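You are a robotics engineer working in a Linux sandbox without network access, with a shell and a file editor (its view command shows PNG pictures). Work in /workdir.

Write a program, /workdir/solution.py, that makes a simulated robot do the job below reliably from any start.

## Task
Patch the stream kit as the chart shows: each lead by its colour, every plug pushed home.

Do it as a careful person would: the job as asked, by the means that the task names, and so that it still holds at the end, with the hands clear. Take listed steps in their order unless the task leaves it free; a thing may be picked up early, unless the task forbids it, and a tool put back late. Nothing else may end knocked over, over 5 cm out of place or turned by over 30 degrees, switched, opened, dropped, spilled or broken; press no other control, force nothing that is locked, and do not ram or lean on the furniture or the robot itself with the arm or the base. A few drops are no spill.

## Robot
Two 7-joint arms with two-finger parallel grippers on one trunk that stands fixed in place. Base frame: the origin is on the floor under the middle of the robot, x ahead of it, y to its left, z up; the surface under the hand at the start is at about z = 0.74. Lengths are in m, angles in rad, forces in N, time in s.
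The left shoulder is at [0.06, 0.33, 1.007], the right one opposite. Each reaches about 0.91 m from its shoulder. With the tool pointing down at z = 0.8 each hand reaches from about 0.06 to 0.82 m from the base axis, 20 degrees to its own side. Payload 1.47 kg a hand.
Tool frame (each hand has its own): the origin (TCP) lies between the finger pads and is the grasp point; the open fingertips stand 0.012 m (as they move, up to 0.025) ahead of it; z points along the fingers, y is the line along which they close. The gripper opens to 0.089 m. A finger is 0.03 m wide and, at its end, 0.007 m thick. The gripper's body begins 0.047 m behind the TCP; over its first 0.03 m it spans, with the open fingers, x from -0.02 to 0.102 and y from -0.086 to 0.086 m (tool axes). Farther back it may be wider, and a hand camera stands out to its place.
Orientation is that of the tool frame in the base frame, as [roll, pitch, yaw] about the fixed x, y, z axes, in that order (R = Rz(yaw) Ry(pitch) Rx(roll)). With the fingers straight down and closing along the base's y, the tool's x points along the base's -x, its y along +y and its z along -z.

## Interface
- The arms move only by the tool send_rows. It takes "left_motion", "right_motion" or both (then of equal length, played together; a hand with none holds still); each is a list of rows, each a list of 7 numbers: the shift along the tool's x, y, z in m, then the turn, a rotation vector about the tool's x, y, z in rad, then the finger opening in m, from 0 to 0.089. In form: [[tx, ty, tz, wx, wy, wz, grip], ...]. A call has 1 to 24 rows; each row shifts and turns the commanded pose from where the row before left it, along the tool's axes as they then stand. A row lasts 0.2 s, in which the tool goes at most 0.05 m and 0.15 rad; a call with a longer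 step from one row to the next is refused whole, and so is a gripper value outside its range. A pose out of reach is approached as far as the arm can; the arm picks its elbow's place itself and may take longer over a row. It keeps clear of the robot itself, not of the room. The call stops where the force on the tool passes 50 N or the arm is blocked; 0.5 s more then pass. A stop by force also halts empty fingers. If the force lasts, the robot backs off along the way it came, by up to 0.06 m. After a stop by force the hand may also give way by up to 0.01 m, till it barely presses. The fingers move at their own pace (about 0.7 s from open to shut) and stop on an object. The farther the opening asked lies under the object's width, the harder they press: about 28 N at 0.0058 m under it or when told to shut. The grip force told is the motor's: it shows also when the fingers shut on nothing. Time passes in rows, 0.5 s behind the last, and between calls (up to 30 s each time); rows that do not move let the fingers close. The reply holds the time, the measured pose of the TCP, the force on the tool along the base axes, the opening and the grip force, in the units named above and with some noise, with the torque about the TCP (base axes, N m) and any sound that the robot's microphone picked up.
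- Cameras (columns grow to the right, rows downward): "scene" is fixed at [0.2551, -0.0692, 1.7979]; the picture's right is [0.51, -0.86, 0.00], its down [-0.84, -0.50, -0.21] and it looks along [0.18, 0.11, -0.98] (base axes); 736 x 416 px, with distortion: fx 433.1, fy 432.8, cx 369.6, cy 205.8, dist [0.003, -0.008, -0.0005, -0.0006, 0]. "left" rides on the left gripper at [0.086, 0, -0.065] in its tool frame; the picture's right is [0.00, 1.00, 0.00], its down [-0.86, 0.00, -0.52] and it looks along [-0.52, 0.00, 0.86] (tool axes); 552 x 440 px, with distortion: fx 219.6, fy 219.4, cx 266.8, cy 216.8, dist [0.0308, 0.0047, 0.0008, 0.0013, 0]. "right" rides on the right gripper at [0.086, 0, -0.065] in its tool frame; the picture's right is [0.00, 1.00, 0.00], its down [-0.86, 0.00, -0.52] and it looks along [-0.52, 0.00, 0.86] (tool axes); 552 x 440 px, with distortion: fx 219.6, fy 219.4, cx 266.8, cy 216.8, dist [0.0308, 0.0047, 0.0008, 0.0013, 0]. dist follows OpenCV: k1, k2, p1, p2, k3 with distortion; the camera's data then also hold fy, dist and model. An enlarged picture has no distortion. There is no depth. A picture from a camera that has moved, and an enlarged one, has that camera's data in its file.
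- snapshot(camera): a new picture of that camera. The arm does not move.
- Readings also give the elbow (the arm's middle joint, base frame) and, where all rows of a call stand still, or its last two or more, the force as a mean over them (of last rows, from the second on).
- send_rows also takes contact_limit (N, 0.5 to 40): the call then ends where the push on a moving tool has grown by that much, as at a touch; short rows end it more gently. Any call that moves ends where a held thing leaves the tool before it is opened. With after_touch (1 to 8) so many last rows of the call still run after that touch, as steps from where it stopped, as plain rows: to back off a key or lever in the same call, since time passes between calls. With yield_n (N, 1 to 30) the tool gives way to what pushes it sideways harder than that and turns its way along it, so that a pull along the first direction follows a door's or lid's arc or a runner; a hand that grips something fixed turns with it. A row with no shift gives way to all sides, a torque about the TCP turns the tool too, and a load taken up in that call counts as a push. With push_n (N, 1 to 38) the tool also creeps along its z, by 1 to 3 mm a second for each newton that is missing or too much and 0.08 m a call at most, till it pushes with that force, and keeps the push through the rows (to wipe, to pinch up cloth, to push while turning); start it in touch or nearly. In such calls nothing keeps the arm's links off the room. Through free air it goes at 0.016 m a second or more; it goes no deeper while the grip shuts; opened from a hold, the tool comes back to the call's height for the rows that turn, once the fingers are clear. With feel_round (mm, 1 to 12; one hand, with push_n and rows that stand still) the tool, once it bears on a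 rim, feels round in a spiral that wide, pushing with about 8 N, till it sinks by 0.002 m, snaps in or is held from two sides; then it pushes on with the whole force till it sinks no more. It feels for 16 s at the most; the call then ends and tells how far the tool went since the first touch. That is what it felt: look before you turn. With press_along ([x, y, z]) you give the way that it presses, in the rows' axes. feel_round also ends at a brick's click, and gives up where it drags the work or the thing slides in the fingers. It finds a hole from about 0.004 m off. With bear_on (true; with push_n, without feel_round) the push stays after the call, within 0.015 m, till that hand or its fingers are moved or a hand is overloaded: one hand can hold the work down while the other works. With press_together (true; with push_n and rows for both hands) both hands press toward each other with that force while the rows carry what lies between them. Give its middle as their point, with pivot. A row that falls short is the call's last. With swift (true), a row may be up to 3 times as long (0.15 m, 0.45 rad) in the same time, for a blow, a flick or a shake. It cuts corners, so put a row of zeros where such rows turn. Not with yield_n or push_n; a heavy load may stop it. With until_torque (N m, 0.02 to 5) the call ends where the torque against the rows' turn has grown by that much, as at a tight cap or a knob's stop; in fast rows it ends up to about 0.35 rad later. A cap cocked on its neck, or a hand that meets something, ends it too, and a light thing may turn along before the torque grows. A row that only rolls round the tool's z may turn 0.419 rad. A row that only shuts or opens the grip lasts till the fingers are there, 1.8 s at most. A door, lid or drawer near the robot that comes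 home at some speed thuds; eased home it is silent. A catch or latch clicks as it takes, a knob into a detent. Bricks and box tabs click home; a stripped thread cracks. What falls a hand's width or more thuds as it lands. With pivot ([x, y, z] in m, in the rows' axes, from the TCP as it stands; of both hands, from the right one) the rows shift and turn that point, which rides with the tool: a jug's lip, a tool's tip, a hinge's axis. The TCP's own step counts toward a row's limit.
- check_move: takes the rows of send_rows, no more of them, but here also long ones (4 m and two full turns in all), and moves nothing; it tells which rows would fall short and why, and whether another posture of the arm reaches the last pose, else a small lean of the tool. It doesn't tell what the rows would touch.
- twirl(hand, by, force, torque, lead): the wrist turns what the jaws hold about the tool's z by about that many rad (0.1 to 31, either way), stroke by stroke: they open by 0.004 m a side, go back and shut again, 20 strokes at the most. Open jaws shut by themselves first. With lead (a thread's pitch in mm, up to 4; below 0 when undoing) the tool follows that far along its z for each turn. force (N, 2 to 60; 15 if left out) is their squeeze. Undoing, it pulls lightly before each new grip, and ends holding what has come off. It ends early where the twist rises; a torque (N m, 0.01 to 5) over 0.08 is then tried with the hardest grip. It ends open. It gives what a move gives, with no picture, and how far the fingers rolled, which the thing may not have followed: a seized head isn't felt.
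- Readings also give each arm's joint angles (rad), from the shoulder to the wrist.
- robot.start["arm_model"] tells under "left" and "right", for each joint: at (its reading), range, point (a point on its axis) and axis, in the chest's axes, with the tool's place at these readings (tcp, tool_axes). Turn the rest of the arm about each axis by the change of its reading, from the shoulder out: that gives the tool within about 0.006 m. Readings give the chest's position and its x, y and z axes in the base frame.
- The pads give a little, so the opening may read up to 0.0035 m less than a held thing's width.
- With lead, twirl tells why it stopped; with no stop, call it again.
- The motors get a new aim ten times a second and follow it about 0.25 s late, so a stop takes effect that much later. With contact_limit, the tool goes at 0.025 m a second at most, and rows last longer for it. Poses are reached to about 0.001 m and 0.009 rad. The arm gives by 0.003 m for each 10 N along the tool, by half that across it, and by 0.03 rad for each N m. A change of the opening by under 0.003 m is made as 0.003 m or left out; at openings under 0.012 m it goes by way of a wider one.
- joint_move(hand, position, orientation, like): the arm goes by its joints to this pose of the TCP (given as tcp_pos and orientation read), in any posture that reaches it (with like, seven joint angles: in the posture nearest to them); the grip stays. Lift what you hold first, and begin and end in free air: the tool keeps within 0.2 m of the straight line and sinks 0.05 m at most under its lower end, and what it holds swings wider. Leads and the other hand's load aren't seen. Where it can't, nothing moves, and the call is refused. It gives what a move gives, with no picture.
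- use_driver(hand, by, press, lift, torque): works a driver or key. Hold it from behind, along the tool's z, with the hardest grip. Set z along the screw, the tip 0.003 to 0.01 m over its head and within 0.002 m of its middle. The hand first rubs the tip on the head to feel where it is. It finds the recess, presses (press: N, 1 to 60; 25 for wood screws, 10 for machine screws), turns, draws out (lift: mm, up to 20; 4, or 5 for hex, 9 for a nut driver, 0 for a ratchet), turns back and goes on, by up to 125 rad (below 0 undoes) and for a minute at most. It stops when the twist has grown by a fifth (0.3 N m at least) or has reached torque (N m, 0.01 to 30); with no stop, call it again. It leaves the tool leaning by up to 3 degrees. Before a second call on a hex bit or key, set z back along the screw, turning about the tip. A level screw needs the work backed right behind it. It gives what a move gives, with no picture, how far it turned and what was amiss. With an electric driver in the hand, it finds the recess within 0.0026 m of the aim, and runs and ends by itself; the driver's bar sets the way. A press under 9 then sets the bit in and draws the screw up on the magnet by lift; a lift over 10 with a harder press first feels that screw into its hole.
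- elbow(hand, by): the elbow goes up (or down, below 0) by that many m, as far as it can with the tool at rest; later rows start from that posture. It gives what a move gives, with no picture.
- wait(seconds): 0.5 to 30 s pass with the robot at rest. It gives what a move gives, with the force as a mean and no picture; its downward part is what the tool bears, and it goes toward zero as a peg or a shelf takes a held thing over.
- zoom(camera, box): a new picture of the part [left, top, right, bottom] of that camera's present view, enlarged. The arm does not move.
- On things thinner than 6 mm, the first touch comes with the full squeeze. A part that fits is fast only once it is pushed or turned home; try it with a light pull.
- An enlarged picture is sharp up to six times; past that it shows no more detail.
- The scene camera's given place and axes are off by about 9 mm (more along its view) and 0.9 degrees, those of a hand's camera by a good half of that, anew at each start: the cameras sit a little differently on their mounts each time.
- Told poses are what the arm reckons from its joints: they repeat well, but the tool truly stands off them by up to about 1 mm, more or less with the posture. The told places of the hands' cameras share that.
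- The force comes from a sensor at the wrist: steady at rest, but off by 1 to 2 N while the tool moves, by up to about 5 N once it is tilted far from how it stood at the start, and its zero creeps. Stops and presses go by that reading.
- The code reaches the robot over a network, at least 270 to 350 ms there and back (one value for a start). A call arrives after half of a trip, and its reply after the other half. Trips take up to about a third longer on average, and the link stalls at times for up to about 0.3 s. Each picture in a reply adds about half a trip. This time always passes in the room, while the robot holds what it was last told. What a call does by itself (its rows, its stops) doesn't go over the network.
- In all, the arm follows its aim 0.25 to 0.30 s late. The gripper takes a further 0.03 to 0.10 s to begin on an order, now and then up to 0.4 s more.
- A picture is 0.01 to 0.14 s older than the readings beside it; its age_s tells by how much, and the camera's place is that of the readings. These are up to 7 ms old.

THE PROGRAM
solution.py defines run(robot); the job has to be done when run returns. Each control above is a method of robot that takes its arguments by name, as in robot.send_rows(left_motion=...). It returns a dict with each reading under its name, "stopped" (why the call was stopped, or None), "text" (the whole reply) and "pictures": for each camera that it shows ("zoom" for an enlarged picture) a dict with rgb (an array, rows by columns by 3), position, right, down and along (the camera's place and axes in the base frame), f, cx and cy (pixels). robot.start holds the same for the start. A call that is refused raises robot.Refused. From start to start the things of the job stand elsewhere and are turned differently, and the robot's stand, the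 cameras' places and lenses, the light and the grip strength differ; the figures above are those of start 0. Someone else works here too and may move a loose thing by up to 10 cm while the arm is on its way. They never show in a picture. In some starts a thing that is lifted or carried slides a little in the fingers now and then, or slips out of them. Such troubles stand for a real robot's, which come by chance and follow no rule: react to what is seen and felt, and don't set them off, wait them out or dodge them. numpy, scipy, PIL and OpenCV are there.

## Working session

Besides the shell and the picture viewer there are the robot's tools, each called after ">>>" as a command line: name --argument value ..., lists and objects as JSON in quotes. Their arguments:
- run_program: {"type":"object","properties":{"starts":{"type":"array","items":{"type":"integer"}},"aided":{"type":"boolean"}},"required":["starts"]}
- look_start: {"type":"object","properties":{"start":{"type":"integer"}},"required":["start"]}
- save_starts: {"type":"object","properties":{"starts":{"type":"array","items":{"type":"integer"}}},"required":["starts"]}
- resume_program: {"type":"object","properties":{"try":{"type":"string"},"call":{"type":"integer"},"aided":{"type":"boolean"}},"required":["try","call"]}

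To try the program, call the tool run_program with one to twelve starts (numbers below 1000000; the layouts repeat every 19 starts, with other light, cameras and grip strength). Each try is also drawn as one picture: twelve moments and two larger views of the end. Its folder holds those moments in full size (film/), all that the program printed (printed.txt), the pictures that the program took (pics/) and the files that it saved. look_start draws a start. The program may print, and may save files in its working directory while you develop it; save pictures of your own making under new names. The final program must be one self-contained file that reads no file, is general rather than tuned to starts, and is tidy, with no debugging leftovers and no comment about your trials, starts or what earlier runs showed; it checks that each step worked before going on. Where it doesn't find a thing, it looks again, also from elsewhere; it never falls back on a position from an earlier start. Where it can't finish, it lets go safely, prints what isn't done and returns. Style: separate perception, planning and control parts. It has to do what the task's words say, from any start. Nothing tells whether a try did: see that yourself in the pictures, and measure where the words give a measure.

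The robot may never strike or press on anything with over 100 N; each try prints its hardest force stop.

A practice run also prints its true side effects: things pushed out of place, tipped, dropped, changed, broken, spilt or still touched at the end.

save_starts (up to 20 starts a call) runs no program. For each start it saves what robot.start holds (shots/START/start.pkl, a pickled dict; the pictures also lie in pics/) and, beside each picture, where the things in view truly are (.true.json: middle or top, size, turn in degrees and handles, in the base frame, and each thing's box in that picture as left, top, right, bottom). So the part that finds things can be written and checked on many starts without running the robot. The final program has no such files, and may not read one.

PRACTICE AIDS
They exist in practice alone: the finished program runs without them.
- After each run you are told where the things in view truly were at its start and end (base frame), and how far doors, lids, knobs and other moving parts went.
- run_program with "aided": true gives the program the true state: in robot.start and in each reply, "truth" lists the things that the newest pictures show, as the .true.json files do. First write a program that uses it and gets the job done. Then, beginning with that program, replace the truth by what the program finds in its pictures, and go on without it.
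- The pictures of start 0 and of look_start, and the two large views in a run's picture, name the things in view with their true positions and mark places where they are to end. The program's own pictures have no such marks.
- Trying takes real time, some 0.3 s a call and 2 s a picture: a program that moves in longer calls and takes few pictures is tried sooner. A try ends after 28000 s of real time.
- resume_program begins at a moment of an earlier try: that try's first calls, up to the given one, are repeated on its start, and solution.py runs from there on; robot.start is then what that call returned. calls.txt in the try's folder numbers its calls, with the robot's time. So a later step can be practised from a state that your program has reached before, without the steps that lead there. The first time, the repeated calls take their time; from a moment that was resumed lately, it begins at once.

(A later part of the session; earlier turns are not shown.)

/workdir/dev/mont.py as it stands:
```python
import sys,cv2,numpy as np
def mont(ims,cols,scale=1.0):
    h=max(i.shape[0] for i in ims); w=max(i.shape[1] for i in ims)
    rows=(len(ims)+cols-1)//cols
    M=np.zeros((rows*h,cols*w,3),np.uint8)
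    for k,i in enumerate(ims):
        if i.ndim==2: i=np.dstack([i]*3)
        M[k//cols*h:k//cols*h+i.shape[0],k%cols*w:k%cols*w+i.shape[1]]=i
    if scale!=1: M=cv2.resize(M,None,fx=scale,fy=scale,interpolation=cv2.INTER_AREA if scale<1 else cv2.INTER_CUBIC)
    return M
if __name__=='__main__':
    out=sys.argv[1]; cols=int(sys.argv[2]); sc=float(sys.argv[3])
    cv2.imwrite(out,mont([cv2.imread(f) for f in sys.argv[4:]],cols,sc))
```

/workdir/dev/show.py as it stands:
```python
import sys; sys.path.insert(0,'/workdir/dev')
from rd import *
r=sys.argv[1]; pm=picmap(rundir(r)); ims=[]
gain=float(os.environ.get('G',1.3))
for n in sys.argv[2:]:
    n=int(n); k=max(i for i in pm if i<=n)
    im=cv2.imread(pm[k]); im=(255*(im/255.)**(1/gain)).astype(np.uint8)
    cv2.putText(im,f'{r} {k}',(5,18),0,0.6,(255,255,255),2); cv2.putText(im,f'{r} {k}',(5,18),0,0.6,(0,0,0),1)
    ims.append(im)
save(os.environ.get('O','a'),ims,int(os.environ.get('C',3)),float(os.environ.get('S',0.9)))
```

>>> run_program --starts '[108,110,113,114,115,116,117,119,120,122,125,126]' --aided true

```text
start 108: the program ran to its end; ended at 3313 s after 1742 calls; force stops 0; side effects: none; picture: runs/043_start108/film.png
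truly, at the start (base frame, m): red lead middle [0.553, 0.044, 0.743]; red plug middle [0.511, 0.169, 0.747], turned 35.0 degrees; red plug middle [0.554, 0.184, 0.747], turned 33.0 degrees; blue lead middle [0.502, 0.288, 0.743]; blue plug middle [0.414, 0.394, 0.747], turned 53.0 degrees; blue plug middle [0.453, 0.417, 0.747], turned 40.0 degrees; yellow lead middle [0.476, -0.113, 0.744]; yellow plug middle [0.407, 0.007, 0.747], turned -160.0 degrees; yellow plug middle [0.45, 0.022, 0.747], turned -160.0 degrees; green lead middle [0.515, -0.235, 0.745]; green plug middle [0.524, -0.143, 0.747], turned -159.0 degrees; green plug middle [0.536, -0.117, 0.747], turned -157.0 degrees; purple lead middle [0.442, -0.409, 0.743]; purple plug middle [0.402, -0.286, 0.747], turned -71.0 degrees; purple plug middle [0.447, -0.28, 0.747], turned -91.0 degrees
truly, at the end (base frame, m): red lead middle [0.571, 0.197, 0.831]; red plug middle [0.612, 0.365, 0.79], turned -67.0 degrees; red plug middle [0.612, 0.08, 0.79], turned -95.0 degrees; blue lead middle [0.564, 0.13, 0.819]; blue plug middle [0.612, 0.235, 0.79], turned -59.0 degrees; blue plug middle [0.612, 0.04, 0.79], turned -86.0 degrees; yellow lead middle [0.574, -0.158, 0.822]; yellow plug middle [0.612, -0.04, 0.79], turned -40.0 degrees; yellow plug middle [0.612, -0.178, 0.79], turned -70.0 degrees; green lead middle [0.606, -0.206, 0.829]; green plug middle [0.612, -0.325, 0.79], turned 107.0 degrees; green plug middle [0.612, -0.08, 0.79], turned 87.0 degrees; purple lead middle [0.451, -0.409, 0.788]; purple plug middle [0.323, -0.406, 0.63], turned -93.0 degrees; purple plug middle [0.612, -0.435, 0.799], turned 91.0 degrees
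MODEM NET: the plug lies askew in the fingers
SCREEN IN: the fingers did not close on the plug
ENCODER NET: no plug could be taken
ENCODER NET: no plug could be taken
ENCODER NET: no plug could be taken
SWITCHER PGM: the fingers did not close on the plug
SWITCHER PGM: the plug no longer lies where it was seen
SWITCHER PGM: the plug no longer lies where it was seen
SWITCHER PGM: the fingers did not close on the plug
SWITCHER PGM: the fingers did not close on the plug
CROWD CAM OUT: the fingers did not close on the plug
ENCODER NET: no plug could be taken
ENCODER NET: no plug could be taken
ENCODER NET: no plug could be taken
ENCODER NET: no plug could be taken
ENCODER NET: no plug could be taken
ENCODER NET: no plug could be taken
missing ['ENCODER NET']

start 110: the program ran to its end; ended at 2247 s after 1109 calls; force stops 0; side effects: none; picture: runs/043_start110/film.png
truly, at the start (base frame, m): red lead middle [0.383, 0.076, 0.743]; red plug middle [0.375, 0.214, 0.747], turned 68.0 degrees; red plug middle [0.421, 0.209, 0.747], turned 17.0 degrees; blue lead middle [0.394, 0.269, 0.743]; blue plug middle [0.421, 0.405, 0.747], turned 4.0 degrees; blue plug middle [0.464, 0.388, 0.747], turned -10.0 degrees; yellow lead middle [0.274, -0.102, 0.743]; yellow plug middle [0.294, 0.035, 0.747], turned -17.0 degrees; yellow plug middle [0.337, 0.02, 0.747], turned -17.0 degrees; green lead middle [0.362, -0.207, 0.743]; green plug middle [0.394, -0.073, 0.747], turned 31.0 degrees; green plug middle [0.437, -0.091, 0.747], turned 97.0 degrees; purple lead middle [0.275, -0.359, 0.743]; purple plug middle [0.299, -0.231, 0.747], turned -98.0 degrees; purple plug middle [0.342, -0.248, 0.748], turned -111.0 degrees; patch chart middle [0.746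, -0.095, 0.873], turned -75.0 degrees
truly, at the end (base frame, m): red lead middle [0.468, 0.266, 0.854]; red plug middle [0.512, 0.13, 0.79], turned 105.0 degrees; red plug middle [0.512, 0.415, 0.79], turned 176.0 degrees; blue lead middle [0.476, 0.162, 0.798]; blue plug middle [0.512, 0.285, 0.79], turned -63.0 degrees; blue plug middle [0.512, 0.09, 0.79], turned -80.0 degrees; yellow lead middle [0.464, -0.097, 0.812]; yellow plug middle [0.512, 0.01, 0.79], turned -29.0 degrees; yellow plug middle [0.512, -0.128, 0.79], turned -77.0 degrees; green lead middle [0.481, -0.173, 0.812]; green plug middle [0.512, -0.03, 0.79], turned -23.0 degrees; green plug middle [0.512, -0.275, 0.79], turned -69.0 degrees; purple lead middle [0.453, -0.305, 0.837]; purple plug middle [0.512, -0.173, 0.799], turned -90.0 degrees; purple plug middle [0.512, -0.385, 0.799], turned -92.0 degrees
ENCODER NET: no plug could be taken
ENCODER NET: the plug lies askew in the fingers, or something is caught with it
SWITCHER VIEW: the fingers did not close on the plug
SWITCHER IN 2: the plug lies askew in the fingers
missing []

start 113: the program ran to its end; ended at 2328 s after 1106 calls; force stops 0; side effects: none; picture: runs/043_start113/film.png
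truly, at the start (base frame, m): red lead middle [0.413, 0.101, 0.743]; red plug middle [0.415, 0.221, 0.747], turned 36.0 degrees; red plug middle [0.461, 0.227, 0.747], turned 152.0 degrees; blue lead middle [0.349, 0.419, 0.743]; blue plug middle [0.409, 0.543, 0.747], turned -10.0 degrees; blue plug middle [0.447, 0.516, 0.747], turned -26.0 degrees; yellow lead middle [0.357, -0.086, 0.743]; yellow plug middle [0.293, 0.036, 0.747], turned 84.0 degrees; yellow plug middle [0.337, 0.05, 0.747], turned 176.0 degrees; green lead middle [0.381, -0.125, 0.746]; green plug middle [0.417, 0.007, 0.747], turned 116.0 degrees; green plug middle [0.458, -0.013, 0.747], turned -21.0 degrees; purple lead middle [0.385, -0.29, 0.743]; purple plug middle [0.307, -0.187, 0.747], turned -53.0 degrees; purple plug middle [0.348, -0.166, 0.747], turned 123.0 degrees
truly, at the end (base frame, m): red lead middle [0.464, 0.303, 0.85]; red plug middle [0.512, 0.465, 0.79], turned -70.0 degrees; red plug middle [0.512, 0.18, 0.79], turned -76.0 degrees; blue lead middle [0.464, 0.232, 0.825]; blue plug middle [0.512, 0.335, 0.79], turned -28.0 degrees; blue plug middle [0.512, 0.14, 0.79], turned -90.0 degrees; yellow lead middle [0.478, -0.041, 0.805]; yellow plug middle [0.512, 0.06, 0.79], turned -53.0 degrees; yellow plug middle [0.512, -0.078, 0.79], turned -89.0 degrees; green lead middle [0.489, -0.13, 0.809]; green plug middle [0.512, 0.02, 0.79], turned -10.0 degrees; green plug middle [0.512, -0.225, 0.79], turned 111.0 degrees; purple lead middle [0.48, -0.243, 0.813]; purple plug middle [0.512, -0.335, 0.799], turned -92.0 degrees
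CROWD CAM OUT: the plug no longer lies where it was seen
CROWD CAM OUT: the fingers did not close on the plug
missing []

start 114: the program ran to its end; ended at 2194 s after 1097 calls; force stops 0; side effects: none; picture: runs/043_start114/film.png
truly, at the start (base frame, m): red lead middle [0.439, 0.171, 0.745]; red plug middle [0.478, 0.304, 0.747], turned -26.0 degrees; red plug middle [0.519, 0.283, 0.747], turned -24.0 degrees; blue lead middle [0.459, 0.162, 0.744]; blue plug middle [0.369, 0.271, 0.748], turned -57.0 degrees; blue plug middle [0.41, 0.288, 0.748], turned -62.0 degrees; yellow lead middle [0.381, -0.182, 0.744]; yellow plug middle [0.362, -0.045, 0.747], turned 180.0 degrees; yellow plug middle [0.407, -0.048, 0.747], turned 177.0 degrees; green lead middle [0.412, -0.257, 0.744]; green plug middle [0.461, -0.13, 0.748], turned 162.0 degrees; green plug middle [0.503, -0.152, 0.747], turned 3.0 degrees; purple lead middle [0.371, -0.319, 0.745]; purple plug middle [0.336, -0.197, 0.747], turned -6.0 degrees; purple plug middle [0.359, -0.191, 0.752], turned -100.0 degrees; patch chart middle [0.829, 0.091, 0.873], turned -84.0 degrees
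truly, at the end (base frame, m): red lead middle [0.537, 0.185, 0.832]; red plug middle [0.562, 0.365, 0.79], turned -38.0 degrees; red plug middle [0.562, 0.08, 0.79], turned -78.0 degrees; blue lead middle [0.524, 0.123, 0.811]; blue plug middle [0.562, 0.235, 0.79], turned -36.0 degrees; blue plug middle [0.562, 0.04, 0.79], turned -84.0 degrees; yellow lead middle [0.534, -0.163, 0.828]; yellow plug middle [0.562, -0.04, 0.79], turned 178.0 degrees; yellow plug middle [0.562, -0.178, 0.79], turned 135.0 degrees; green lead middle [0.534, -0.212, 0.821]; green plug middle [0.562, -0.08, 0.79], turned 85.0 degrees; green plug middle [0.562, -0.325, 0.79], turned -71.0 degrees; purple lead middle [0.523, -0.34, 0.838]; purple plug middle [0.562, -0.222, 0.799], turned 89.0 degrees; purple plug middle [0.562, -0.435, 0.799], turned -92.0 degrees
STAGE CAM OUT: the plug lies askew in the fingers
missing []

start 115: the program ran to its end; ended at 2744 s after 1442 calls; force stops 0; side effects: none; picture: runs/043_start115/film.png
truly, at the start (base frame, m): red lead middle [0.518, 0.044, 0.743]; red plug middle [0.509, 0.165, 0.747], turned -22.0 degrees; red plug middle [0.55, 0.143, 0.747], turned -14.0 degrees; blue lead middle [0.495, 0.474, 0.743]; blue plug middle [0.404, 0.546, 0.747], turned 74.0 degrees; blue plug middle [0.427, 0.6, 0.747], turned 41.0 degrees; yellow lead middle [0.427, -0.054, 0.743]; yellow plug middle [0.413, 0.083, 0.747], turned 150.0 degrees; yellow plug middle [0.459, 0.08, 0.747], turned 0.0 degrees; green lead middle [0.481, -0.155, 0.743]; green plug middle [0.502, -0.019, 0.748], turned 4.0 degrees; green plug middle [0.546, -0.033, 0.747], turned 111.0 degrees; purple lead middle [0.415, -0.341, 0.743];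 purple plug middle [0.416, -0.211, 0.747], turned -84.0 degrees; purple plug middle [0.462, -0.22, 0.748], turned -98.0 degrees
truly, at the end (base frame, m): red lead middle [0.596, 0.243, 0.835]; red plug middle [0.612, 0.415, 0.79], turned -60.0 degrees; red plug middle [0.612, 0.13, 0.79], turned -97.0 degrees; blue lead middle [0.591, 0.217, 0.815]; blue plug middle [0.612, 0.285, 0.79], turned 140.0 degrees; blue plug middle [0.612, 0.09, 0.79], turned -83.0 degrees; yellow lead middle [0.564, -0.062, 0.8]; yellow plug middle [0.612, 0.01, 0.79], turned -37.0 degrees; yellow plug middle [0.612, -0.128, 0.79], turned -90.0 degrees; green lead middle [0.599, -0.145, 0.814]; green plug middle [0.612, -0.03, 0.79], turned 168.0 degrees; green plug middle [0.612, -0.275, 0.79], turned -87.0 degrees; purple lead middle [0.553, -0.306, 0.838]; purple plug middle [0.612, -0.173, 0.799], turned -90.0 degrees; purple plug middle [0.612, -0.385, 0.799], turned -91.0 degrees
ENCODER NET: no plug could be taken
ENCODER NET: no plug could be taken
ENCODER NET: no plug could be taken
ENCODER NET: no plug could be taken
ENCODER NET: no plug could be taken
missing []

start 116: the program ran to its end; ended at 2179 s after 1048 calls; force stops 0; side effects: none; picture: runs/043_start116/film.png
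truly, at the start (base frame, m): red lead middle [0.299, 0.09, 0.744]; red plug middle [0.281, 0.227, 0.748], turned -71.0 degrees; red plug middle [0.328, 0.225, 0.747], turned 69.0 degrees; blue lead middle [0.282, 0.224, 0.757]; blue plug middle [0.241, 0.343, 0.747], turned 23.0 degrees; blue plug middle [0.284, 0.359, 0.747], turned -163.0 degrees; yellow lead middle [0.254, -0.1, 0.743]; yellow plug middle [0.244, 0.039, 0.747], turned 11.0 degrees; yellow plug middle [0.29, 0.031, 0.748], turned -21.0 degrees; green lead middle [0.381, -0.272, 0.743]; green plug middle [0.367, -0.134, 0.747], turned 16.0 degrees; green plug middle [0.413, -0.137, 0.747], turned 50.0 degrees; purple lead middle [0.246, -0.348, 0.743]; purple plug middle [0.235, -0.219, 0.747], turned -81.0 degrees; purple plug middle [0.281, -0.223, 0.747], turned -106.0 degrees; patch chart middle [0.663, -0.008, 0.873], turned -93.0 degrees
truly, at the end (base frame, m): red lead middle [0.418, 0.196, 0.832]; red plug middle [0.462, 0.365, 0.79], turned -144.0 degrees; red plug middle [0.462, 0.08, 0.79], turned 110.0 degrees; blue lead middle [0.413, 0.132, 0.819]; blue plug middle [0.462, 0.235, 0.79], turned -54.0 degrees; blue plug middle [0.462, 0.04, 0.79], turned -88.0 degrees; yellow lead middle [0.409, -0.147, 0.814]; yellow plug middle [0.462, -0.04, 0.79], turned -54.0 degrees; yellow plug middle [0.462, -0.178, 0.79], turned -75.0 degrees; green lead middle [0.422, -0.24, 0.822]; green plug middle [0.462, -0.08, 0.79], turned -51.0 degrees; green plug middle [0.462, -0.325, 0.79], turned -61.0 degrees; purple lead middle [0.438, -0.328, 0.826]; purple plug middle [0.462, -0.222, 0.799], turned 89.0 degrees; purple plug middle [0.462, -0.435, 0.799], turned -91.0 degrees
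STAGE CAM OUT: the fingers did not close on the plug
missing []

start 117: the program ran to its end; ended at 2256 s after 1049 calls; force stops 0; side effects: none; picture: runs/043_start117/film.png
truly, at the start (base frame, m): red lead middle [0.453, 0.154, 0.743]; red plug middle [0.443, 0.292, 0.747], turned 49.0 degrees; red plug middle [0.489, 0.287, 0.747], turned 18.0 degrees; blue lead middle [0.494, 0.418, 0.743]; blue plug middle [0.433, 0.536, 0.747], turned 43.0 degrees; blue plug middle [0.473, 0.557, 0.747], turned 34.0 degrees; yellow lead middle [0.334, 0.044, 0.743]; yellow plug middle [0.354, 0.181, 0.747], turned -1.0 degrees; yellow plug middle [0.398, 0.166, 0.747], turned 87.0 degrees; green lead middle [0.47, -0.106, 0.743]; green plug middle [0.461, 0.032, 0.747], turned 53.0 degrees; green plug middle [0.507, 0.027, 0.747], turned 158.0 degrees; purple lead middle [0.397, -0.252, 0.743]; purple plug middle [0.338, -0.137, 0.747], turned -68.0 degrees; purple plug middle [0.383, -0.124, 0.747], turned -80.0 degrees; patch chart middle [0.837, 0.083, 0.873], turned -78.0 degrees
truly, at the end (base frame, m): red lead middle [0.525, 0.342, 0.835]; red plug middle [0.562, 0.515, 0.79], turned -40.0 degrees; red plug middle [0.562, 0.23, 0.79], turned -76.0 degrees; blue lead middle [0.508, 0.283, 0.819]; blue plug middle [0.562, 0.385, 0.79], turned -59.0 degrees; blue plug middle [0.562, 0.19, 0.79], turned -82.0 degrees; yellow lead middle [0.508, 0.01, 0.807]; yellow plug middle [0.562, 0.11, 0.79], turned -62.0 degrees; yellow plug middle [0.562, -0.028, 0.79], turned -82.0 degrees; green lead middle [0.537, -0.077, 0.804]; green plug middle [0.562, 0.07, 0.79], turned -19.0 degrees; green plug middle [0.562, -0.175, 0.79],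 turned -66.0 degrees; purple lead middle [0.534, -0.187, 0.82]; purple plug middle [0.562, -0.073, 0.799], turned 89.0 degrees; purple plug middle [0.562, -0.285, 0.799], turned -92.0 degrees
ENCODER NET: the plug lies askew in the fingers, or something is caught with it
ENCODER NET: the plug lies askew in the fingers, or something is caught with it
CROWD CAM OUT: the fingers did not close on the plug
missing []

start 119: the program ran to its end; ended at 3124 s after 1793 calls; force stops 0; side effects: feed blue lead a on the floor; feed blue lead b on the floor; picture: runs/043_start119/film.png
truly, at the start (base frame, m): red lead middle [0.503, 0.126, 0.743]; red plug middle [0.517, 0.263, 0.747], turned 65.0 degrees; red plug middle [0.561, 0.251, 0.747], turned 8.0 degrees; blue lead middle [0.431, 0.224, 0.743]; blue plug middle [0.426, 0.352, 0.747], turned 26.0 degrees; blue plug middle [0.472, 0.349, 0.747], turned 2.0 degrees; yellow lead middle [0.379, 0.008, 0.743]; yellow plug middle [0.389, 0.145, 0.747], turned -3.0 degrees; yellow plug middle [0.434, 0.134, 0.747], turned 160.0 degrees; green lead middle [0.54, -0.166, 0.743]; green plug middle [0.48, -0.042, 0.747], turned 36.0 degrees; green plug middle [0.524, -0.029, 0.747], turned 70.0 degrees; purple lead middle [0.395, -0.354, 0.743]; purple plug middle [0.39, -0.224, 0.747], turned -93.0 degrees; purple plug middle [0.436, -0.231, 0.747], turned -105.0 degrees
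truly, at the end (base frame, m): red lead middle [0.573, 0.26, 0.842]; red plug middle [0.612, 0.415, 0.79], turned -54.0 degrees; red plug middle [0.612, 0.13, 0.79], turned -85.0 degrees; blue lead middle [0.353, 0.149, 0.005]; blue plug middle [0.353, 0.376, 0.008], turned -12.0 degrees; blue plug middle [0.276, -0.067, 0.008], turned -6.0 degrees; yellow lead middle [0.567, -0.087, 0.803]; yellow plug middle [0.612, 0.01, 0.79], turned -50.0 degrees; yellow plug middle [0.612, -0.128, 0.79], turned -87.0 degrees; green lead middle [0.568, -0.175, 0.828]; green plug middle [0.612, -0.03, 0.79], turned -53.0 degrees; green plug middle [0.612, -0.275, 0.79], turned -63.0 degrees; purple lead middle [0.556, -0.304, 0.843]; purple plug middle [0.612, -0.173, 0.799], turned -90.0 degrees; purple plug middle [0.612, -0.385, 0.799], turned -92.0 degrees
ENCODER NET: no plug could be taken
SWITCHER VIEW: the plug no longer lies where it was seen
SWITCHER IN 3: no plug could be taken
SWITCHER IN 3: no plug could be taken
SWITCHER IN 3: no plug could be taken
CROWD CAM OUT: no plug could be taken
CROWD CAM OUT: no plug could be taken
CROWD CAM OUT: no plug could be taken
SWITCHER IN 3: no plug could be taken
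SWITCHER IN 3: no plug could be taken
SWITCHER IN 3: no plug could be taken
CROWD CAM OUT: no plug could be taken
CROWD CAM OUT: no plug could be taken
CROWD CAM OUT: no plug could be taken
SWITCHER IN 3: no plug could be taken
SWITCHER IN 3: no plug could be taken
SWITCHER IN 3: no plug could be taken
CROWD CAM OUT: no plug could be taken
CROWD CAM OUT: no plug could be taken
CROWD CAM OUT: no plug could be taken
missing ['SWITCHER IN 3', 'CROWD CAM OUT']

start 120: the program ran to its end; ended at 2763 s after 1320 calls; force stops 0; side effects: none; picture: runs/043_start120/film.png
truly, at the start (base frame, m): red lead middle [0.347, 0.151, 0.743]; red plug middle [0.347, 0.289, 0.747], turned 21.0 degrees; red plug middle [0.392, 0.281, 0.747], turned 61.0 degrees; blue lead middle [0.232, 0.291, 0.743]; blue plug middle [0.244, 0.429, 0.747], turned -7.0 degrees; blue plug middle [0.289, 0.418, 0.747], turned 1.0 degrees; yellow lead middle [0.257, -0.047, 0.743]; yellow plug middle [0.249, 0.091, 0.747], turned 120.0 degrees; yellow plug middle [0.294, 0.086, 0.747], turned 154.0 degrees; green lead middle [0.4, -0.191, 0.743]; green plug middle [0.352, -0.065, 0.747], turned 26.0 degrees; green plug middle [0.396, -0.052, 0.747], turned -177.0 degrees; purple lead middle [0.246, -0.31, 0.743]; purple plug middle [0.227, -0.182, 0.747], turned -87.0 degrees; purple plug middle [0.273, -0.184, 0.747], turned -98.0 degrees; patch chart middle [0.721, 0.083, 0.873], turned -96.0 degrees
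truly, at the end (base frame, m): red lead middle [0.426, 0.242, 0.834]; red plug middle [0.462, 0.415, 0.79], turned -38.0 degrees; red plug middle [0.462, 0.13, 0.79], turned -81.0 degrees; blue lead middle [0.413, 0.179, 0.818]; blue plug middle [0.462, 0.285, 0.79], turned -38.0 degrees; blue plug middle [0.462, 0.09, 0.79], turned -91.0 degrees; yellow lead middle [0.468, -0.082, 0.83]; yellow plug middle [0.462, 0.01, 0.79], turned -4.0 degrees; yellow plug middle [0.462, -0.128, 0.79], turned -84.0 degrees; green lead middle [0.428, -0.186, 0.805]; green plug middle [0.462, -0.03, 0.79], turned -40.0 degrees; green plug middle [0.462, -0.275, 0.79], turned -60.0 degrees; purple lead middle [0.433, -0.284, 0.825]; purple plug middle [0.462, -0.385, 0.799], turned -92.0 degrees
SWITCHER PGM: the fingers did not close on the plug
SWITCHER PGM: the plug lies askew in the fingers
SWITCHER PGM: the plug lies askew in the fingers
SWITCHER PGM: the plug lies askew in the fingers
SWITCHER PGM: the plug lies askew in the fingers
STAGE CAM OUT: the fingers did not close on the plug
missing []

start 122: the program ran to its end; ended at 2342 s after 1168 calls; force stops 0; side effects: none; picture: runs/043_start122/film.png
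truly, at the start (base frame, m): red lead middle [0.464, 0.047, 0.743]; red plug middle [0.468, 0.185, 0.747], turned 28.0 degrees; red plug middle [0.513, 0.176, 0.747], turned 13.0 degrees; blue lead middle [0.377, 0.23, 0.743]; blue plug middle [0.404, 0.365, 0.747], turned 5.0 degrees; blue plug middle [0.447, 0.349, 0.747], turned -11.0 degrees; yellow lead middle [0.36, -0.058, 0.743]; yellow plug middle [0.333, 0.078, 0.747], turned 20.0 degrees; yellow plug middle [0.38, 0.079, 0.747], turned 164.0 degrees; green lead middle [0.445, -0.193, 0.743]; green plug middle [0.452, -0.056, 0.747], turned 25.0 degrees; green plug middle [0.497, -0.065, 0.747], turned 74.0 degrees; purple lead middle [0.368, -0.331, 0.743]; purple plug middle [0.33, -0.207, 0.747], turned -78.0 degrees; purple plug middle [0.376, -0.202, 0.747], turned -90.0 degrees; patch chart middle [0.811, -0.015, 0.873], turned -81.0 degrees
truly, at the end (base frame, m): red lead middle [0.53, 0.212, 0.846]; red plug middle [0.562, 0.365, 0.79], turned -43.0 degrees; red plug middle [0.562, 0.08, 0.79], turned -79.0 degrees; blue lead middle [0.514, 0.11, 0.815]; blue plug middle [0.562, 0.235, 0.79], turned -42.0 degrees; blue plug middle [0.562, 0.04, 0.79], turned -86.0 degrees; yellow lead middle [0.514, -0.146, 0.808]; yellow plug middle [0.562, -0.04, 0.79], turned -41.0 degrees; yellow plug middle [0.562, -0.178, 0.79], turned -92.0 degrees; green lead middle [0.54, -0.226, 0.802]; green plug middle [0.562, -0.08, 0.79], turned -3.0 degrees; green plug middle [0.562, -0.325, 0.79], turned -66.0 degrees; purple lead middle [0.535, -0.338, 0.814]; purple plug middle [0.562, -0.222, 0.799], turned 90.0 degrees; purple plug middle [0.562, -0.435, 0.799], turned -92.0 degrees
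ENCODER NET: no plug could be taken
SWITCHER PGM: no plug could be taken
CROWD CAM OUT: the fingers did not close on the plug
missing []

start 125: the program ran to its end; ended at 2547 s after 1304 calls; force stops 0; side effects: none; picture: runs/043_start125/film.png
truly, at the start (base frame, m): red lead middle [0.438, 0.193, 0.743]; red plug middle [0.447, 0.331, 0.747], turned 12.0 degrees; red plug middle [0.492, 0.32, 0.747], turned 38.0 degrees; blue lead middle [0.324, 0.354, 0.742]; blue plug middle [0.381, 0.479, 0.747], turned -34.0 degrees; blue plug middle [0.419, 0.453, 0.747], turned -34.0 degrees; yellow lead middle [0.393, 0.024, 0.743]; yellow plug middle [0.338, 0.15, 0.747], turned 167.0 degrees; yellow plug middle [0.382, 0.161, 0.747], turned 156.0 degrees; green lead middle [0.441, -0.111, 0.743]; green plug middle [0.471, 0.024, 0.747], turned 154.0 degrees; green plug middle [0.514, 0.006, 0.747], turned 47.0 degrees; purple lead middle [0.469, -0.276, 0.743]; purple plug middle [0.471, -0.146, 0.747], turned -89.0 degrees; purple plug middle [0.516, -0.155, 0.747], turned -110.0 degrees
truly, at the end (base frame, m): red lead middle [0.539, 0.286, 0.837]; red plug middle [0.562, 0.465, 0.79], turned -29.0 degrees; red plug middle [0.562, 0.18, 0.79], turned -82.0 degrees; blue lead middle [0.515, 0.228, 0.812]; blue plug middle [0.562, 0.335, 0.79], turned -36.0 degrees; blue plug middle [0.562, 0.14, 0.79], turned -77.0 degrees; yellow lead middle [0.513, -0.014, 0.797]; yellow plug middle [0.562, 0.06, 0.79], turned -34.0 degrees; yellow plug middle [0.562, -0.078, 0.79], turned -80.0 degrees; green lead middle [0.55, -0.102, 0.812]; green plug middle [0.562, 0.02, 0.79], turned 156.0 degrees; green plug middle [0.562,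 -0.225, 0.79], turned -70.0 degrees; purple lead middle [0.505, -0.253, 0.824]; purple plug middle [0.561, -0.123, 0.799], turned -90.0 degrees; purple plug middle [0.562, -0.335, 0.799], turned -92.0 degrees
ENCODER NET: no plug could be taken
ENCODER NET: no plug could be taken
ENCODER NET: no plug could be taken
ENCODER NET: no plug could be taken
missing []

start 126: the program ran to its end; ended at 2778 s after 1435 calls; force stops 0; side effects: none; picture: runs/043_start126/film.png
truly, at the start (base frame, m): red lead middle [0.433, 0.135, 0.743]; red plug middle [0.378, 0.26, 0.747], turned 27.0 degrees; red plug middle [0.422, 0.274, 0.747], turned 30.0 degrees; blue lead middle [0.261, 0.274, 0.741]; blue plug middle [0.309, 0.403, 0.747], turned -30.0 degrees; blue plug middle [0.349, 0.38, 0.747], turned -30.0 degrees; yellow lead middle [0.35, -0.08, 0.743]; yellow plug middle [0.317, 0.054, 0.747], turned 149.0 degrees; yellow plug middle [0.363, 0.057, 0.747], turned 152.0 degrees; green lead middle [0.399, -0.221, 0.743]; green plug middle [0.393, -0.083, 0.747], turned 160.0 degrees; green plug middle [0.438, -0.089, 0.747], turned 115.0 degrees; purple lead middle [0.282, -0.4, 0.743]; purple plug middle [0.3, -0.272, 0.747], turned -102.0 degrees; purple plug middle [0.344, -0.286, 0.747], turned -108.0 degrees; patch chart middle [0.758, -0.105, 0.873], turned -85.0 degrees
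truly, at the end (base frame, m): red lead middle [0.477, 0.192, 0.827]; red plug middle [0.512, 0.365, 0.79], turned -49.0 degrees; red plug middle [0.512, 0.08, 0.79], turned -78.0 degrees; blue lead middle [0.475, 0.13, 0.804]; blue plug middle [0.512, 0.235, 0.79], turned -23.0 degrees; blue plug middle [0.512, 0.04, 0.79], turned -78.0 degrees; yellow lead middle [0.458, -0.12, 0.797]; yellow plug middle [0.512, -0.04, 0.79], turned -50.0 degrees; yellow plug middle [0.512, -0.178, 0.79], turned -87.0 degrees; green lead middle [0.462, -0.225, 0.814]; green plug middle [0.512, -0.08, 0.79], turned -52.0 degrees; green plug middle [0.512, -0.325, 0.79], turned -95.0 degrees; purple lead middle [0.453, -0.356, 0.841]; purple plug middle [0.512, -0.223, 0.799], turned -90.0 degrees; purple plug middle [0.512, -0.435, 0.799], turned -92.0 degrees
ENCODER NET: no plug could be taken
ENCODER NET: no plug could be taken
ENCODER NET: no plug could be taken
STAGE CAM OUT: the plug no longer lies where it was seen
ENCODER NET: no plug could be taken
ENCODER NET: the arm cannot bring the plug to its socket like this
missing []
```

```bash
cd /workdir; for s in 108 110 113 114 115 116 117 119 120 122 125 126; do echo "$s: dumps $(grep -c 'DUMP.*True' runs/043_start$s/dbg.txt) hauls $(grep -c HAUL runs/043_start$s/dbg.txt) empty $(grep -c 'HAUL \[\]' runs/043_start$s/dbg.txt) stopped $(grep -c 'lay stopped' runs/043_start$s/dbg.txt) hooked $(grep -c HOOKED runs/043_start$s/dbg.txt) draped $(grep -c DRAPED runs/043_start$s/dbg.txt)"; done; for s in 108 115 125; do echo == $s; awk '/DUMP purple/{f=1} f&&/===== ENCODER IN/{exit} f' runs/043_start$s/dbg.txt | grep 'DUMP\|HAUL\|PLAN\|SETBACK\|check\|refused\|=====\|stopped' | cut -c1-230 | head -30; done
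```

```text
108: dumps 5 hauls 13 empty 0 stopped 0 hooked 0 draped 0
110: dumps 3 hauls 4 empty 0 stopped 0 hooked 0 draped 0
113: dumps 4 hauls 5 empty 0 stopped 0 hooked 0 draped 0
114: dumps 5 hauls 5 empty 0 stopped 0 hooked 0 draped 0
115: dumps 5 hauls 10 empty 0 stopped 0 hooked 0 draped 0
116: dumps 5 hauls 4 empty 0 stopped 0 hooked 0 draped 0
117: dumps 4 hauls 3 empty 0 stopped 1 hooked 0 draped 0
119: dumps 4 hauls 5 empty 0 stopped 0 hooked 0 draped 0
120: dumps 4 hauls 5 empty 0 stopped 0 hooked 0 draped 0
122: dumps 5 hauls 6 empty 0 stopped 0 hooked 0 draped 0
125: dumps 5 hauls 9 empty 0 stopped 0 hooked 0 draped 0
126: dumps 5 hauls 9 empty 0 stopped 0 hooked 0 draped 0
== 108
[254  540.3] DUMP purple 0.091 0.014 True
[267  581.5] ===== ENCODER NET
[317  657.6] HAUL [(array([ 0.341 , -0.4063,  0.7466]), array([-0.9954, -0.096 ,  0.    ]))]
[317  657.6] SETBACK no plug could be taken
[317  657.6] ===== ENCODER NET
[367  738.7] HAUL [(array([ 0.3411, -0.4059,  0.7466]), array([-0.9975, -0.0713,  0.    ]))]
[367  738.7] SETBACK no plug could be taken
[367  738.7] ===== ENCODER NET
[417  817.2] HAUL [(array([ 0.3411, -0.4057,  0.7466]), array([-0.9978, -0.0662,  0.    ]))]
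[417  817.2] SETBACK no plug could be taken
== 115
[156  295.8] DUMP purple 0.035 0.062 True
[168  330.6] ===== ENCODER NET
[238  439.3] HAUL [(array([ 0.3421, -0.3776,  0.7449]), array([-0.8872,  0.4613,  0.    ]))]
[238  439.3] SETBACK no plug could be taken
[238  439.3] ===== ENCODER NET
[308  547.6] HAUL [(array([ 0.3429, -0.3766,  0.7449]), array([-0.8492,  0.528 ,  0.    ]))]
[308  547.6] SETBACK no plug could be taken
[308  547.6] ===== ENCODER NET
[378  651.2] HAUL [(array([ 0.3422, -0.3758,  0.7449]), array([-0.8363,  0.5482,  0.    ]))]
[378  651.2] SETBACK no plug could be taken
== 125
[195  379.8] DUMP purple 0.088 0.015 True
[207  419.5] ===== ENCODER NET
[265  508.2] HAUL [(array([ 0.2913, -0.345 ,  0.748 ]), array([-0.948 ,  0.3183,  0.    ]))]
[265  508.2] SETBACK no plug could be taken
[265  508.2] ===== ENCODER NET
[323  594.5] HAUL [(array([ 0.2913, -0.3446,  0.748 ]), array([-0.9426,  0.334 ,  0.    ]))]
[323  594.5] SETBACK no plug could be taken
[323  594.5] ===== ENCODER NET
[381  682.2] HAUL [(array([ 0.2903, -0.3442,  0.745 ]), array([-0.9384,  0.3456,  0.    ]))]
[381  682.2] SETBACK no plug could be taken
```

```bash
cd /workdir && grep 'DUMP\|HAUL\|PLAN\|SETBACK\|=====\|stopped\|HOOK\|DRAPED\|SURVEY.*blue' runs/043_start119/dbg.txt | cut -c1-250 | awk '/DUMP green/{f=1} f' | head -40
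```

```text
[422  818.8] DUMP green 0.034 0.115 True
[434  857.2] ===== SWITCHER VIEW
[460  893.3] PLAN right lay [ 0.3541 -0.1858  0.7599] width 0.015 slack 0.0 open 0.033 angle 24 cost 1.92 4.75 [-0.08 -0.51  0.48  2.53  0.26  1.09 -0.09] [ 0.4742 -0.1257  0.7475]
[468  914.2] SETBACK the plug no longer lies where it was seen
[468  914.2] ===== SWITCHER VIEW
[513  981.3] SURVEY [0.4823 0.3823 0.7501] [('red', [0.513, 0.253, 0.748], 75, 3, 0.81), ('red', [0.558, 0.241, 0.748], 73, 0, 0.62), ('blue', [0.471, 0.337, 0.748], 86, 0, 0.9), ('blue', [0.425, 0.341, 0.748], 86, 0, 0.9)]
[526 1001.6] HAUL [(array([ 0.3435, -0.1858,  0.7435]), array([-0.7873,  0.6165,  0.    ]))]
[526 1001.6] PLAN right lay [ 0.3341 -0.1784  0.7435] width 0.0046 slack 0.116 open 0.025 angle 90 cost 1.04 3.69 [ 0.09 -0.46  0.29  2.58  0.15  1.01 -2.18] [ 0.4742 -0.1183  0.7475]
[535 1040.0]          . send_ r [0.4957, -0.1501, 0.7667] F [-0.7, 0.4, 0.6] w 0.0037 q [0.07, 0.37, 0.32, 2.23, -0.2, 0.57, -1.64] ['stopped in row 7 (right hand): the force on the tool changed by as much as was asked; the commanded pose now l']
[541 1053.4] ===== SWITCHER VIEW
[549 1063.4] PLAN right plug [ 0.4953 -0.138   0.7475] width 0.015 slack 0.0 open 0.033 angle 30 cost 0.1 0.51 [ 1.54 -0.24 -1.46  2.45  1.23  0.81 -2.24] None
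[589 1142.0] PLAN left lay [0.3973 0.1405 0.7485] width 0.015 slack 0.0 open 0.033 angle 61 cost 0.14 2.61 [-0.69  0.81  1.58  1.91 -0.64  1.75 -2.69] [ 0.318  -0.0729  0.7475]
[594 1155.4] DUMP yellow 0.033 0.055 True
[606 1194.1] ===== SWITCHER PGM
[673 1292.9] HAUL [(array([ 0.3427, -0.1113,  0.745 ]), array([-0.8624,  0.5061,  0.    ]))]
[673 1292.9] PLAN right lay [ 0.3323 -0.1052  0.745 ] width 0.0046 slack 0.116 open 0.025 angle 90 cost 1.04 4.25 [ 0.21 -0.33  0.37  2.46  0.14  1.   -2.16] [ 0.4742 -0.0451  0.7475]
[687 1342.9] ===== SWITCHER PGM
[695 1352.2] PLAN right plug [0.4101 0.0107 0.7475] width 0.015 slack 0.0 open 0.033 angle 30 cost 0.1 0.76 [ 0.28  0.38  0.05  1.89  0.92  1.49 -2.35] None
[727 1425.5] ===== SWITCHER IN 3
[771 1491.4] SETBACK no plug could be taken
[771 1491.4] ===== SWITCHER IN 3
[815 1555.6] SETBACK no plug could be taken
[815 1555.6] ===== SWITCHER IN 3
[859 1620.8] SETBACK no plug could be taken
[859 1620.8] ===== SWITCHER IN 2
[868 1635.1] PLAN left plug [0.558  0.2396 0.7476] width 0.015 slack 0.0 open 0.038 angle 44 cost 2.18 2.48 [ 0.44  0.16  0.07  2.1  -0.95  1.1   2.1 ] None
[887 1680.5]          . send_ l [0.611, 0.1541, 0.8474] F [-0.6, -0.4, -0.1] w 0.0152 q [0.0, 0.45, 0.1, 1.94, 1.03, 0.85, 0.97] ['stopped in row 5 (left hand): the force on the tool changed by as much as was asked; the commanded pose now li']
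[891 1686.7]          . send_ l [0.6098, 0.1538, 0.8457] F [-0.4, -0.2, 0.1] w 0.0152 q [-0.03, 0.47, 0.12, 1.94, 1.09, 0.87, 0.92] ['stopped in row 4 (left hand): the force on the tool changed by as much as was asked; the commanded pose now li']
[908 1719.0] ===== CROWD CAM OUT
[951 1784.6] SETBACK no plug could be taken
[951 1784.6] ===== CROWD CAM OUT
[995 1851.5] SETBACK no plug could be taken
[995 1851.5] ===== CROWD CAM OUT
[1039 1920.0] SETBACK no plug could be taken
[1048 1933.0] PLAN left lay [0.5157 0.2559 0.7476] width 0.015 slack 0.0 open 0.033 angle 90 cost 0.0 2.27 [-0.04  0.02  0.2   2.14 -0.    0.98  1.9 ] [0.3167 0.217  0.7476]
[1050 1936.8] DUMP red 0.035 0.086 True
[1062 1974.6] ===== STAGE CAM OUT
[1111 2050.4] HAUL [(array([0.3433, 0.1627, 0.745 ]), array([-0.7742,  0.6329,  0.    ]))]
[1111 2050.4] PLAN left lay [0.334  0.1703 0.745 ] width 0.0046 slack 0.116 open 0.025 angle -90 cost 1.04 3.92 [ 0.65 -0.37 -0.1   2.51 -0.04  1.   -0.1 ] [0.474  0.2304 0.7475]
[1121 2091.3]          . send_ l [0.4958, 0.199, 0.7673] F [-0.6, 0.4, 2.1] w 0.0032 q [0.58, 0.32, -0.28, 2.29, 0.17, 0.55, -0.79] ['stopped in row 7 (left hand): the force on the tool changed by as much as was asked; the commanded pose now li']
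```

```bash
cd /workdir && awk '{n=substr($0,2,4)+0} n>=513 && n<=745' runs/043_start119/dbg.txt | grep 'SURVEY\|thud\|sound\|=====\|DUMP\|HAUL\|PLAN' | cut -c1-330; ls runs/043_start119/film; python3 dev/mont.py v/a.png 2 1.0 runs/043_start119/film/0[5-8]*
```

```text
[513  981.3] SURVEY [0.4823 0.3823 0.7501] [('red', [0.513, 0.253, 0.748], 75, 3, 0.81), ('red', [0.558, 0.241, 0.748], 73, 0, 0.62), ('blue', [0.471, 0.337, 0.748], 86, 0, 0.9), ('blue', [0.425, 0.341, 0.748], 86, 0, 0.9)]
[520  992.4] SURVEY [ 0.4823 -0.5777  0.75  ] []
[526 1001.6] SURVEY [ 0.4229 -0.2123  0.75  ] []
[526 1001.6] HAUL [(array([ 0.3435, -0.1858,  0.7435]), array([-0.7873,  0.6165,  0.    ]))]
[526 1001.6] PLAN right lay [ 0.3341 -0.1784  0.7435] width 0.0046 slack 0.116 open 0.025 angle 90 cost 1.04 3.69 [ 0.09 -0.46  0.29  2.58  0.15  1.01 -2.18] [ 0.4742 -0.1183  0.7475]
[541 1053.4] ===== SWITCHER VIEW
[549 1063.4] SURVEY [ 0.4947 -0.1656  0.75  ] [('green', [0.495, -0.138, 0.748], 76, 0, 0.92)]
[549 1063.4] PLAN right plug [ 0.4953 -0.138   0.7475] width 0.015 slack 0.0 open 0.033 angle 30 cost 0.1 0.51 [ 1.54 -0.24 -1.46  2.45  1.23  0.81 -2.24] None
[589 1142.0] SURVEY [0.4023 0.1108 0.75  ] [('yellow', [0.397, 0.14, 0.749], 141, -4, 0.89)]
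[589 1142.0] PLAN left lay [0.3973 0.1405 0.7485] width 0.015 slack 0.0 open 0.033 angle 61 cost 0.14 2.61 [-0.69  0.81  1.58  1.91 -0.64  1.75 -2.69] [ 0.318  -0.0729  0.7475]
[594 1155.4] DUMP yellow 0.033 0.055 True
[602 1184.0]          . send_ l [0.3189, -0.073, 0.77] F [-0.2, -0.4, 1.3] w 0.0147 q [-0.09, 1.05, 1.16, 1.85, -0.64, 1.18, -1.91] ['heard: thud, thud']
[606 1194.1] ===== SWITCHER PGM
[614 1209.3] SURVEY [ 0.3398 -0.0649  0.7501] []
[620 1217.5] SURVEY [0.3973 0.1155 0.7501] [('red', [0.511, 0.243, 0.758], 76, 31, 0.45), ('red', [0.555, 0.233, 0.756], 79, 28, 0.43)]
[639 1245.2] SURVEY [ 0.4822 -0.0042  0.75  ] []
[646 1256.1] SURVEY [0.4822 0.2358 0.7501] [('red', [0.514, 0.252, 0.748], 74, 0, 0.92), ('red', [0.558, 0.24, 0.748], 74, 0, 0.92)]
[653 1267.0] SURVEY [ 0.4822 -0.2442  0.75  ] []
[660 1275.7] SURVEY [0.4822 0.4758 0.7501] []
[667 1284.9] SURVEY [ 0.4822 -0.4842  0.75  ] []
[673 1292.9] SURVEY [ 0.4223 -0.1373  0.75  ] []
[673 1292.9] HAUL [(array([ 0.3427, -0.1113,  0.745 ]), array([-0.8624,  0.5061,  0.    ]))]
[673 1292.9] PLAN right lay [ 0.3323 -0.1052  0.745 ] width 0.0046 slack 0.116 open 0.025 angle 90 cost 1.04 4.25 [ 0.21 -0.33  0.37  2.46  0.14  1.   -2.16] [ 0.4742 -0.0451  0.7475]
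[687 1342.9] ===== SWITCHER PGM
[695 1352.2] SURVEY [ 0.4076 -0.0111  0.75  ] [('yellow', [0.41, 0.011, 0.748], 131, 0, 0.88)]
[695 1352.2] PLAN right plug [0.4101 0.0107 0.7475] width 0.015 slack 0.0 open 0.033 angle 30 cost 0.1 0.76 [ 0.28  0.38  0.05  1.89  0.92  1.49 -2.35] None
[727 1425.5] ===== SWITCHER IN 3
[736 1439.6] SURVEY [0.4479 0.314  0.7501] [('red', [0.558, 0.24, 0.748], 74, 0, 0.92), ('red', [0.513, 0.252, 0.748], 75, 0, 0.91)]
00_0s.png
01_50s.png
02_150s.png
03_239s.png
04_476s.png
05_762s.png
06_1052s.png
07_1298s.png
08_1773s.png
09_2193s.png
10_2838s.png
11_3124s.png
```

View /workdir/v/a.png

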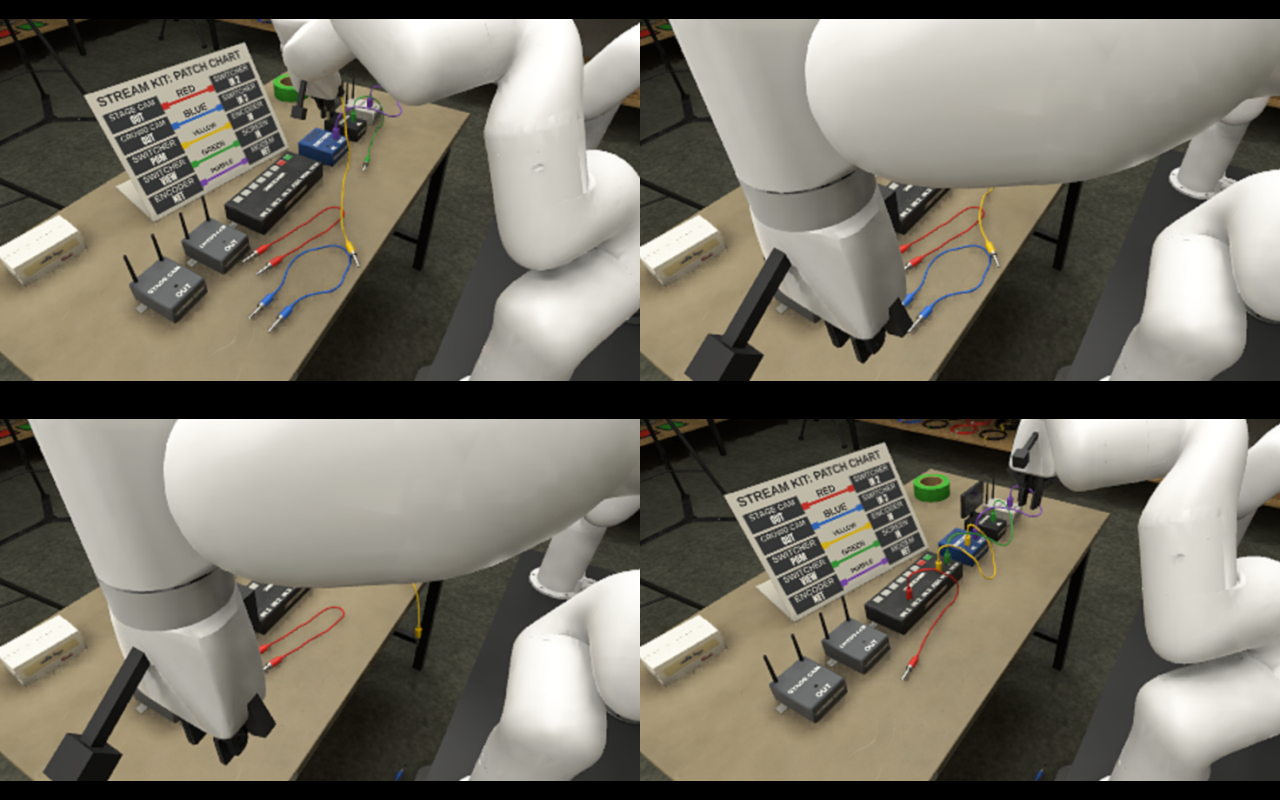

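```bash
cd /workdir && awk '{n=substr($0,2,4)+0} n>=589 && n<=606' runs/043_start119/dbg.txt | cut -c1-200; C=3 S=0.9 python3 dev/show.py 43.119 585 587 589 596 603 606
```

```text
[589 1142.0] SURVEY [0.4023 0.1108 0.75  ] [('yellow', [0.397, 0.14, 0.749], 141, -4, 0.89)]
[589 1142.0] PLAN left lay [0.3973 0.1405 0.7485] width 0.015 slack 0.0 open 0.033 angle 61 cost 0.14 2.61 [-0.69  0.81  1.58  1.91 -0.64  1.75 -2.69] [ 0.318  -0.0729  0.7475]
[590 1147.6]          . joint r [0.3207, -0.5591, 1.0803] F [-0.4, 0.1, -0.7] w 0.0196 q [-0.27, -0.48, -0.35, 2.14, -0.16, 1.46, -2.13] 
[590 1147.6]    detour
[591 1148.9]          . send_ l [0.3199, 0.5602, 1.08] F [-0.3, 0.1, 0.5] w 0.0196 q [-0.14, -0.5, -0.44, 2.14, -0.21, 1.47, 1.06] 
[592 1154.1]          . joint l [0.3801, 0.1394, 1.0407] F [-0.2, 0.0, 1.3] w 0.0196 q [-0.75, 0.69, 1.75, 1.74, -0.5, 1.96, -2.72] 
[593 1155.4]          . joint l [0.3985, 0.1391, 0.9298] F [-0.1, -0.3, 1.2] w 0.0196 q [-0.69, 0.8, 1.57, 1.91, -0.63, 1.74, -2.7] 
[594 1155.4] DUMP yellow 0.033 0.055 True
[595 1161.8]          . send_ l [0.3986, 0.1399, 0.8044] F [0.0, 0.0, 1.2] w 0.0324 q [-0.59, 0.92, 1.33, 2.04, -0.82, 1.5, -2.64] 
[596 1161.8]    relook 0.92 moved [-0.3256  1.7388 -0.0176] -0.7
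[597 1164.0]          . send_ l [0.3983, 0.1409, 0.7871] F [0.0, -0.1, 1.2] w 0.0324 q [-0.58, 0.95, 1.29, 2.04, -0.84, 1.48, -2.64] 
[598 1165.7]          . send_ l [0.3983, 0.1415, 0.7698] F [-0.1, 0.0, 1.1] w 0.0324 q [-0.56, 0.98, 1.26, 2.05, -0.88, 1.45, -2.63] 
[599 1167.0]          . send_ l [0.3982, 0.1414, 0.7699] F [-0.1, -0.3, 1.5] w 0.0147 q [-0.56, 0.98, 1.26, 2.05, -0.88, 1.45, -2.63] 
[600 1170.4]          . send_ l [0.398, 0.1413, 0.8297] F [-0.1, -0.3, 0.8] w 0.0147 q [-0.63, 0.9, 1.39, 2.03, -0.78, 1.54, -2.66] 
[601 1180.6]          . send_ l [0.3201, -0.0729, 0.8287] F [0.0, 0.0, 0.9] w 0.0152 q [-0.13, 0.96, 1.25, 1.83, -0.55, 1.28, -1.91] 
[602 1184.0]          . send_ l [0.3189, -0.073, 0.77] F [-0.2, -0.4, 1.3] w 0.0147 q [-0.09, 1.05, 1.16, 1.85, -0.64, 1.18, -1.91] ['heard: thud, thud']
[604 1185.9]          . send_ l [0.3189, -0.073, 0.7701] F [-0.3, -0.3, 1.4] w 0.0281 q [-0.09, 1.05, 1.16, 1.85, -0.64, 1.18, -1.91] 
[605 1194.1]          . send_ l [0.3184, -0.0725, 0.9503] F [0.1, -0.2, 1.2] w 0.0281 q [-0.19, 0.83, 1.43, 1.7, -0.41, 1.52, -1.9] 
[606 1194.1]       covered [0. 0.]
[606 1194.1] ===== SWITCHER PGM
```

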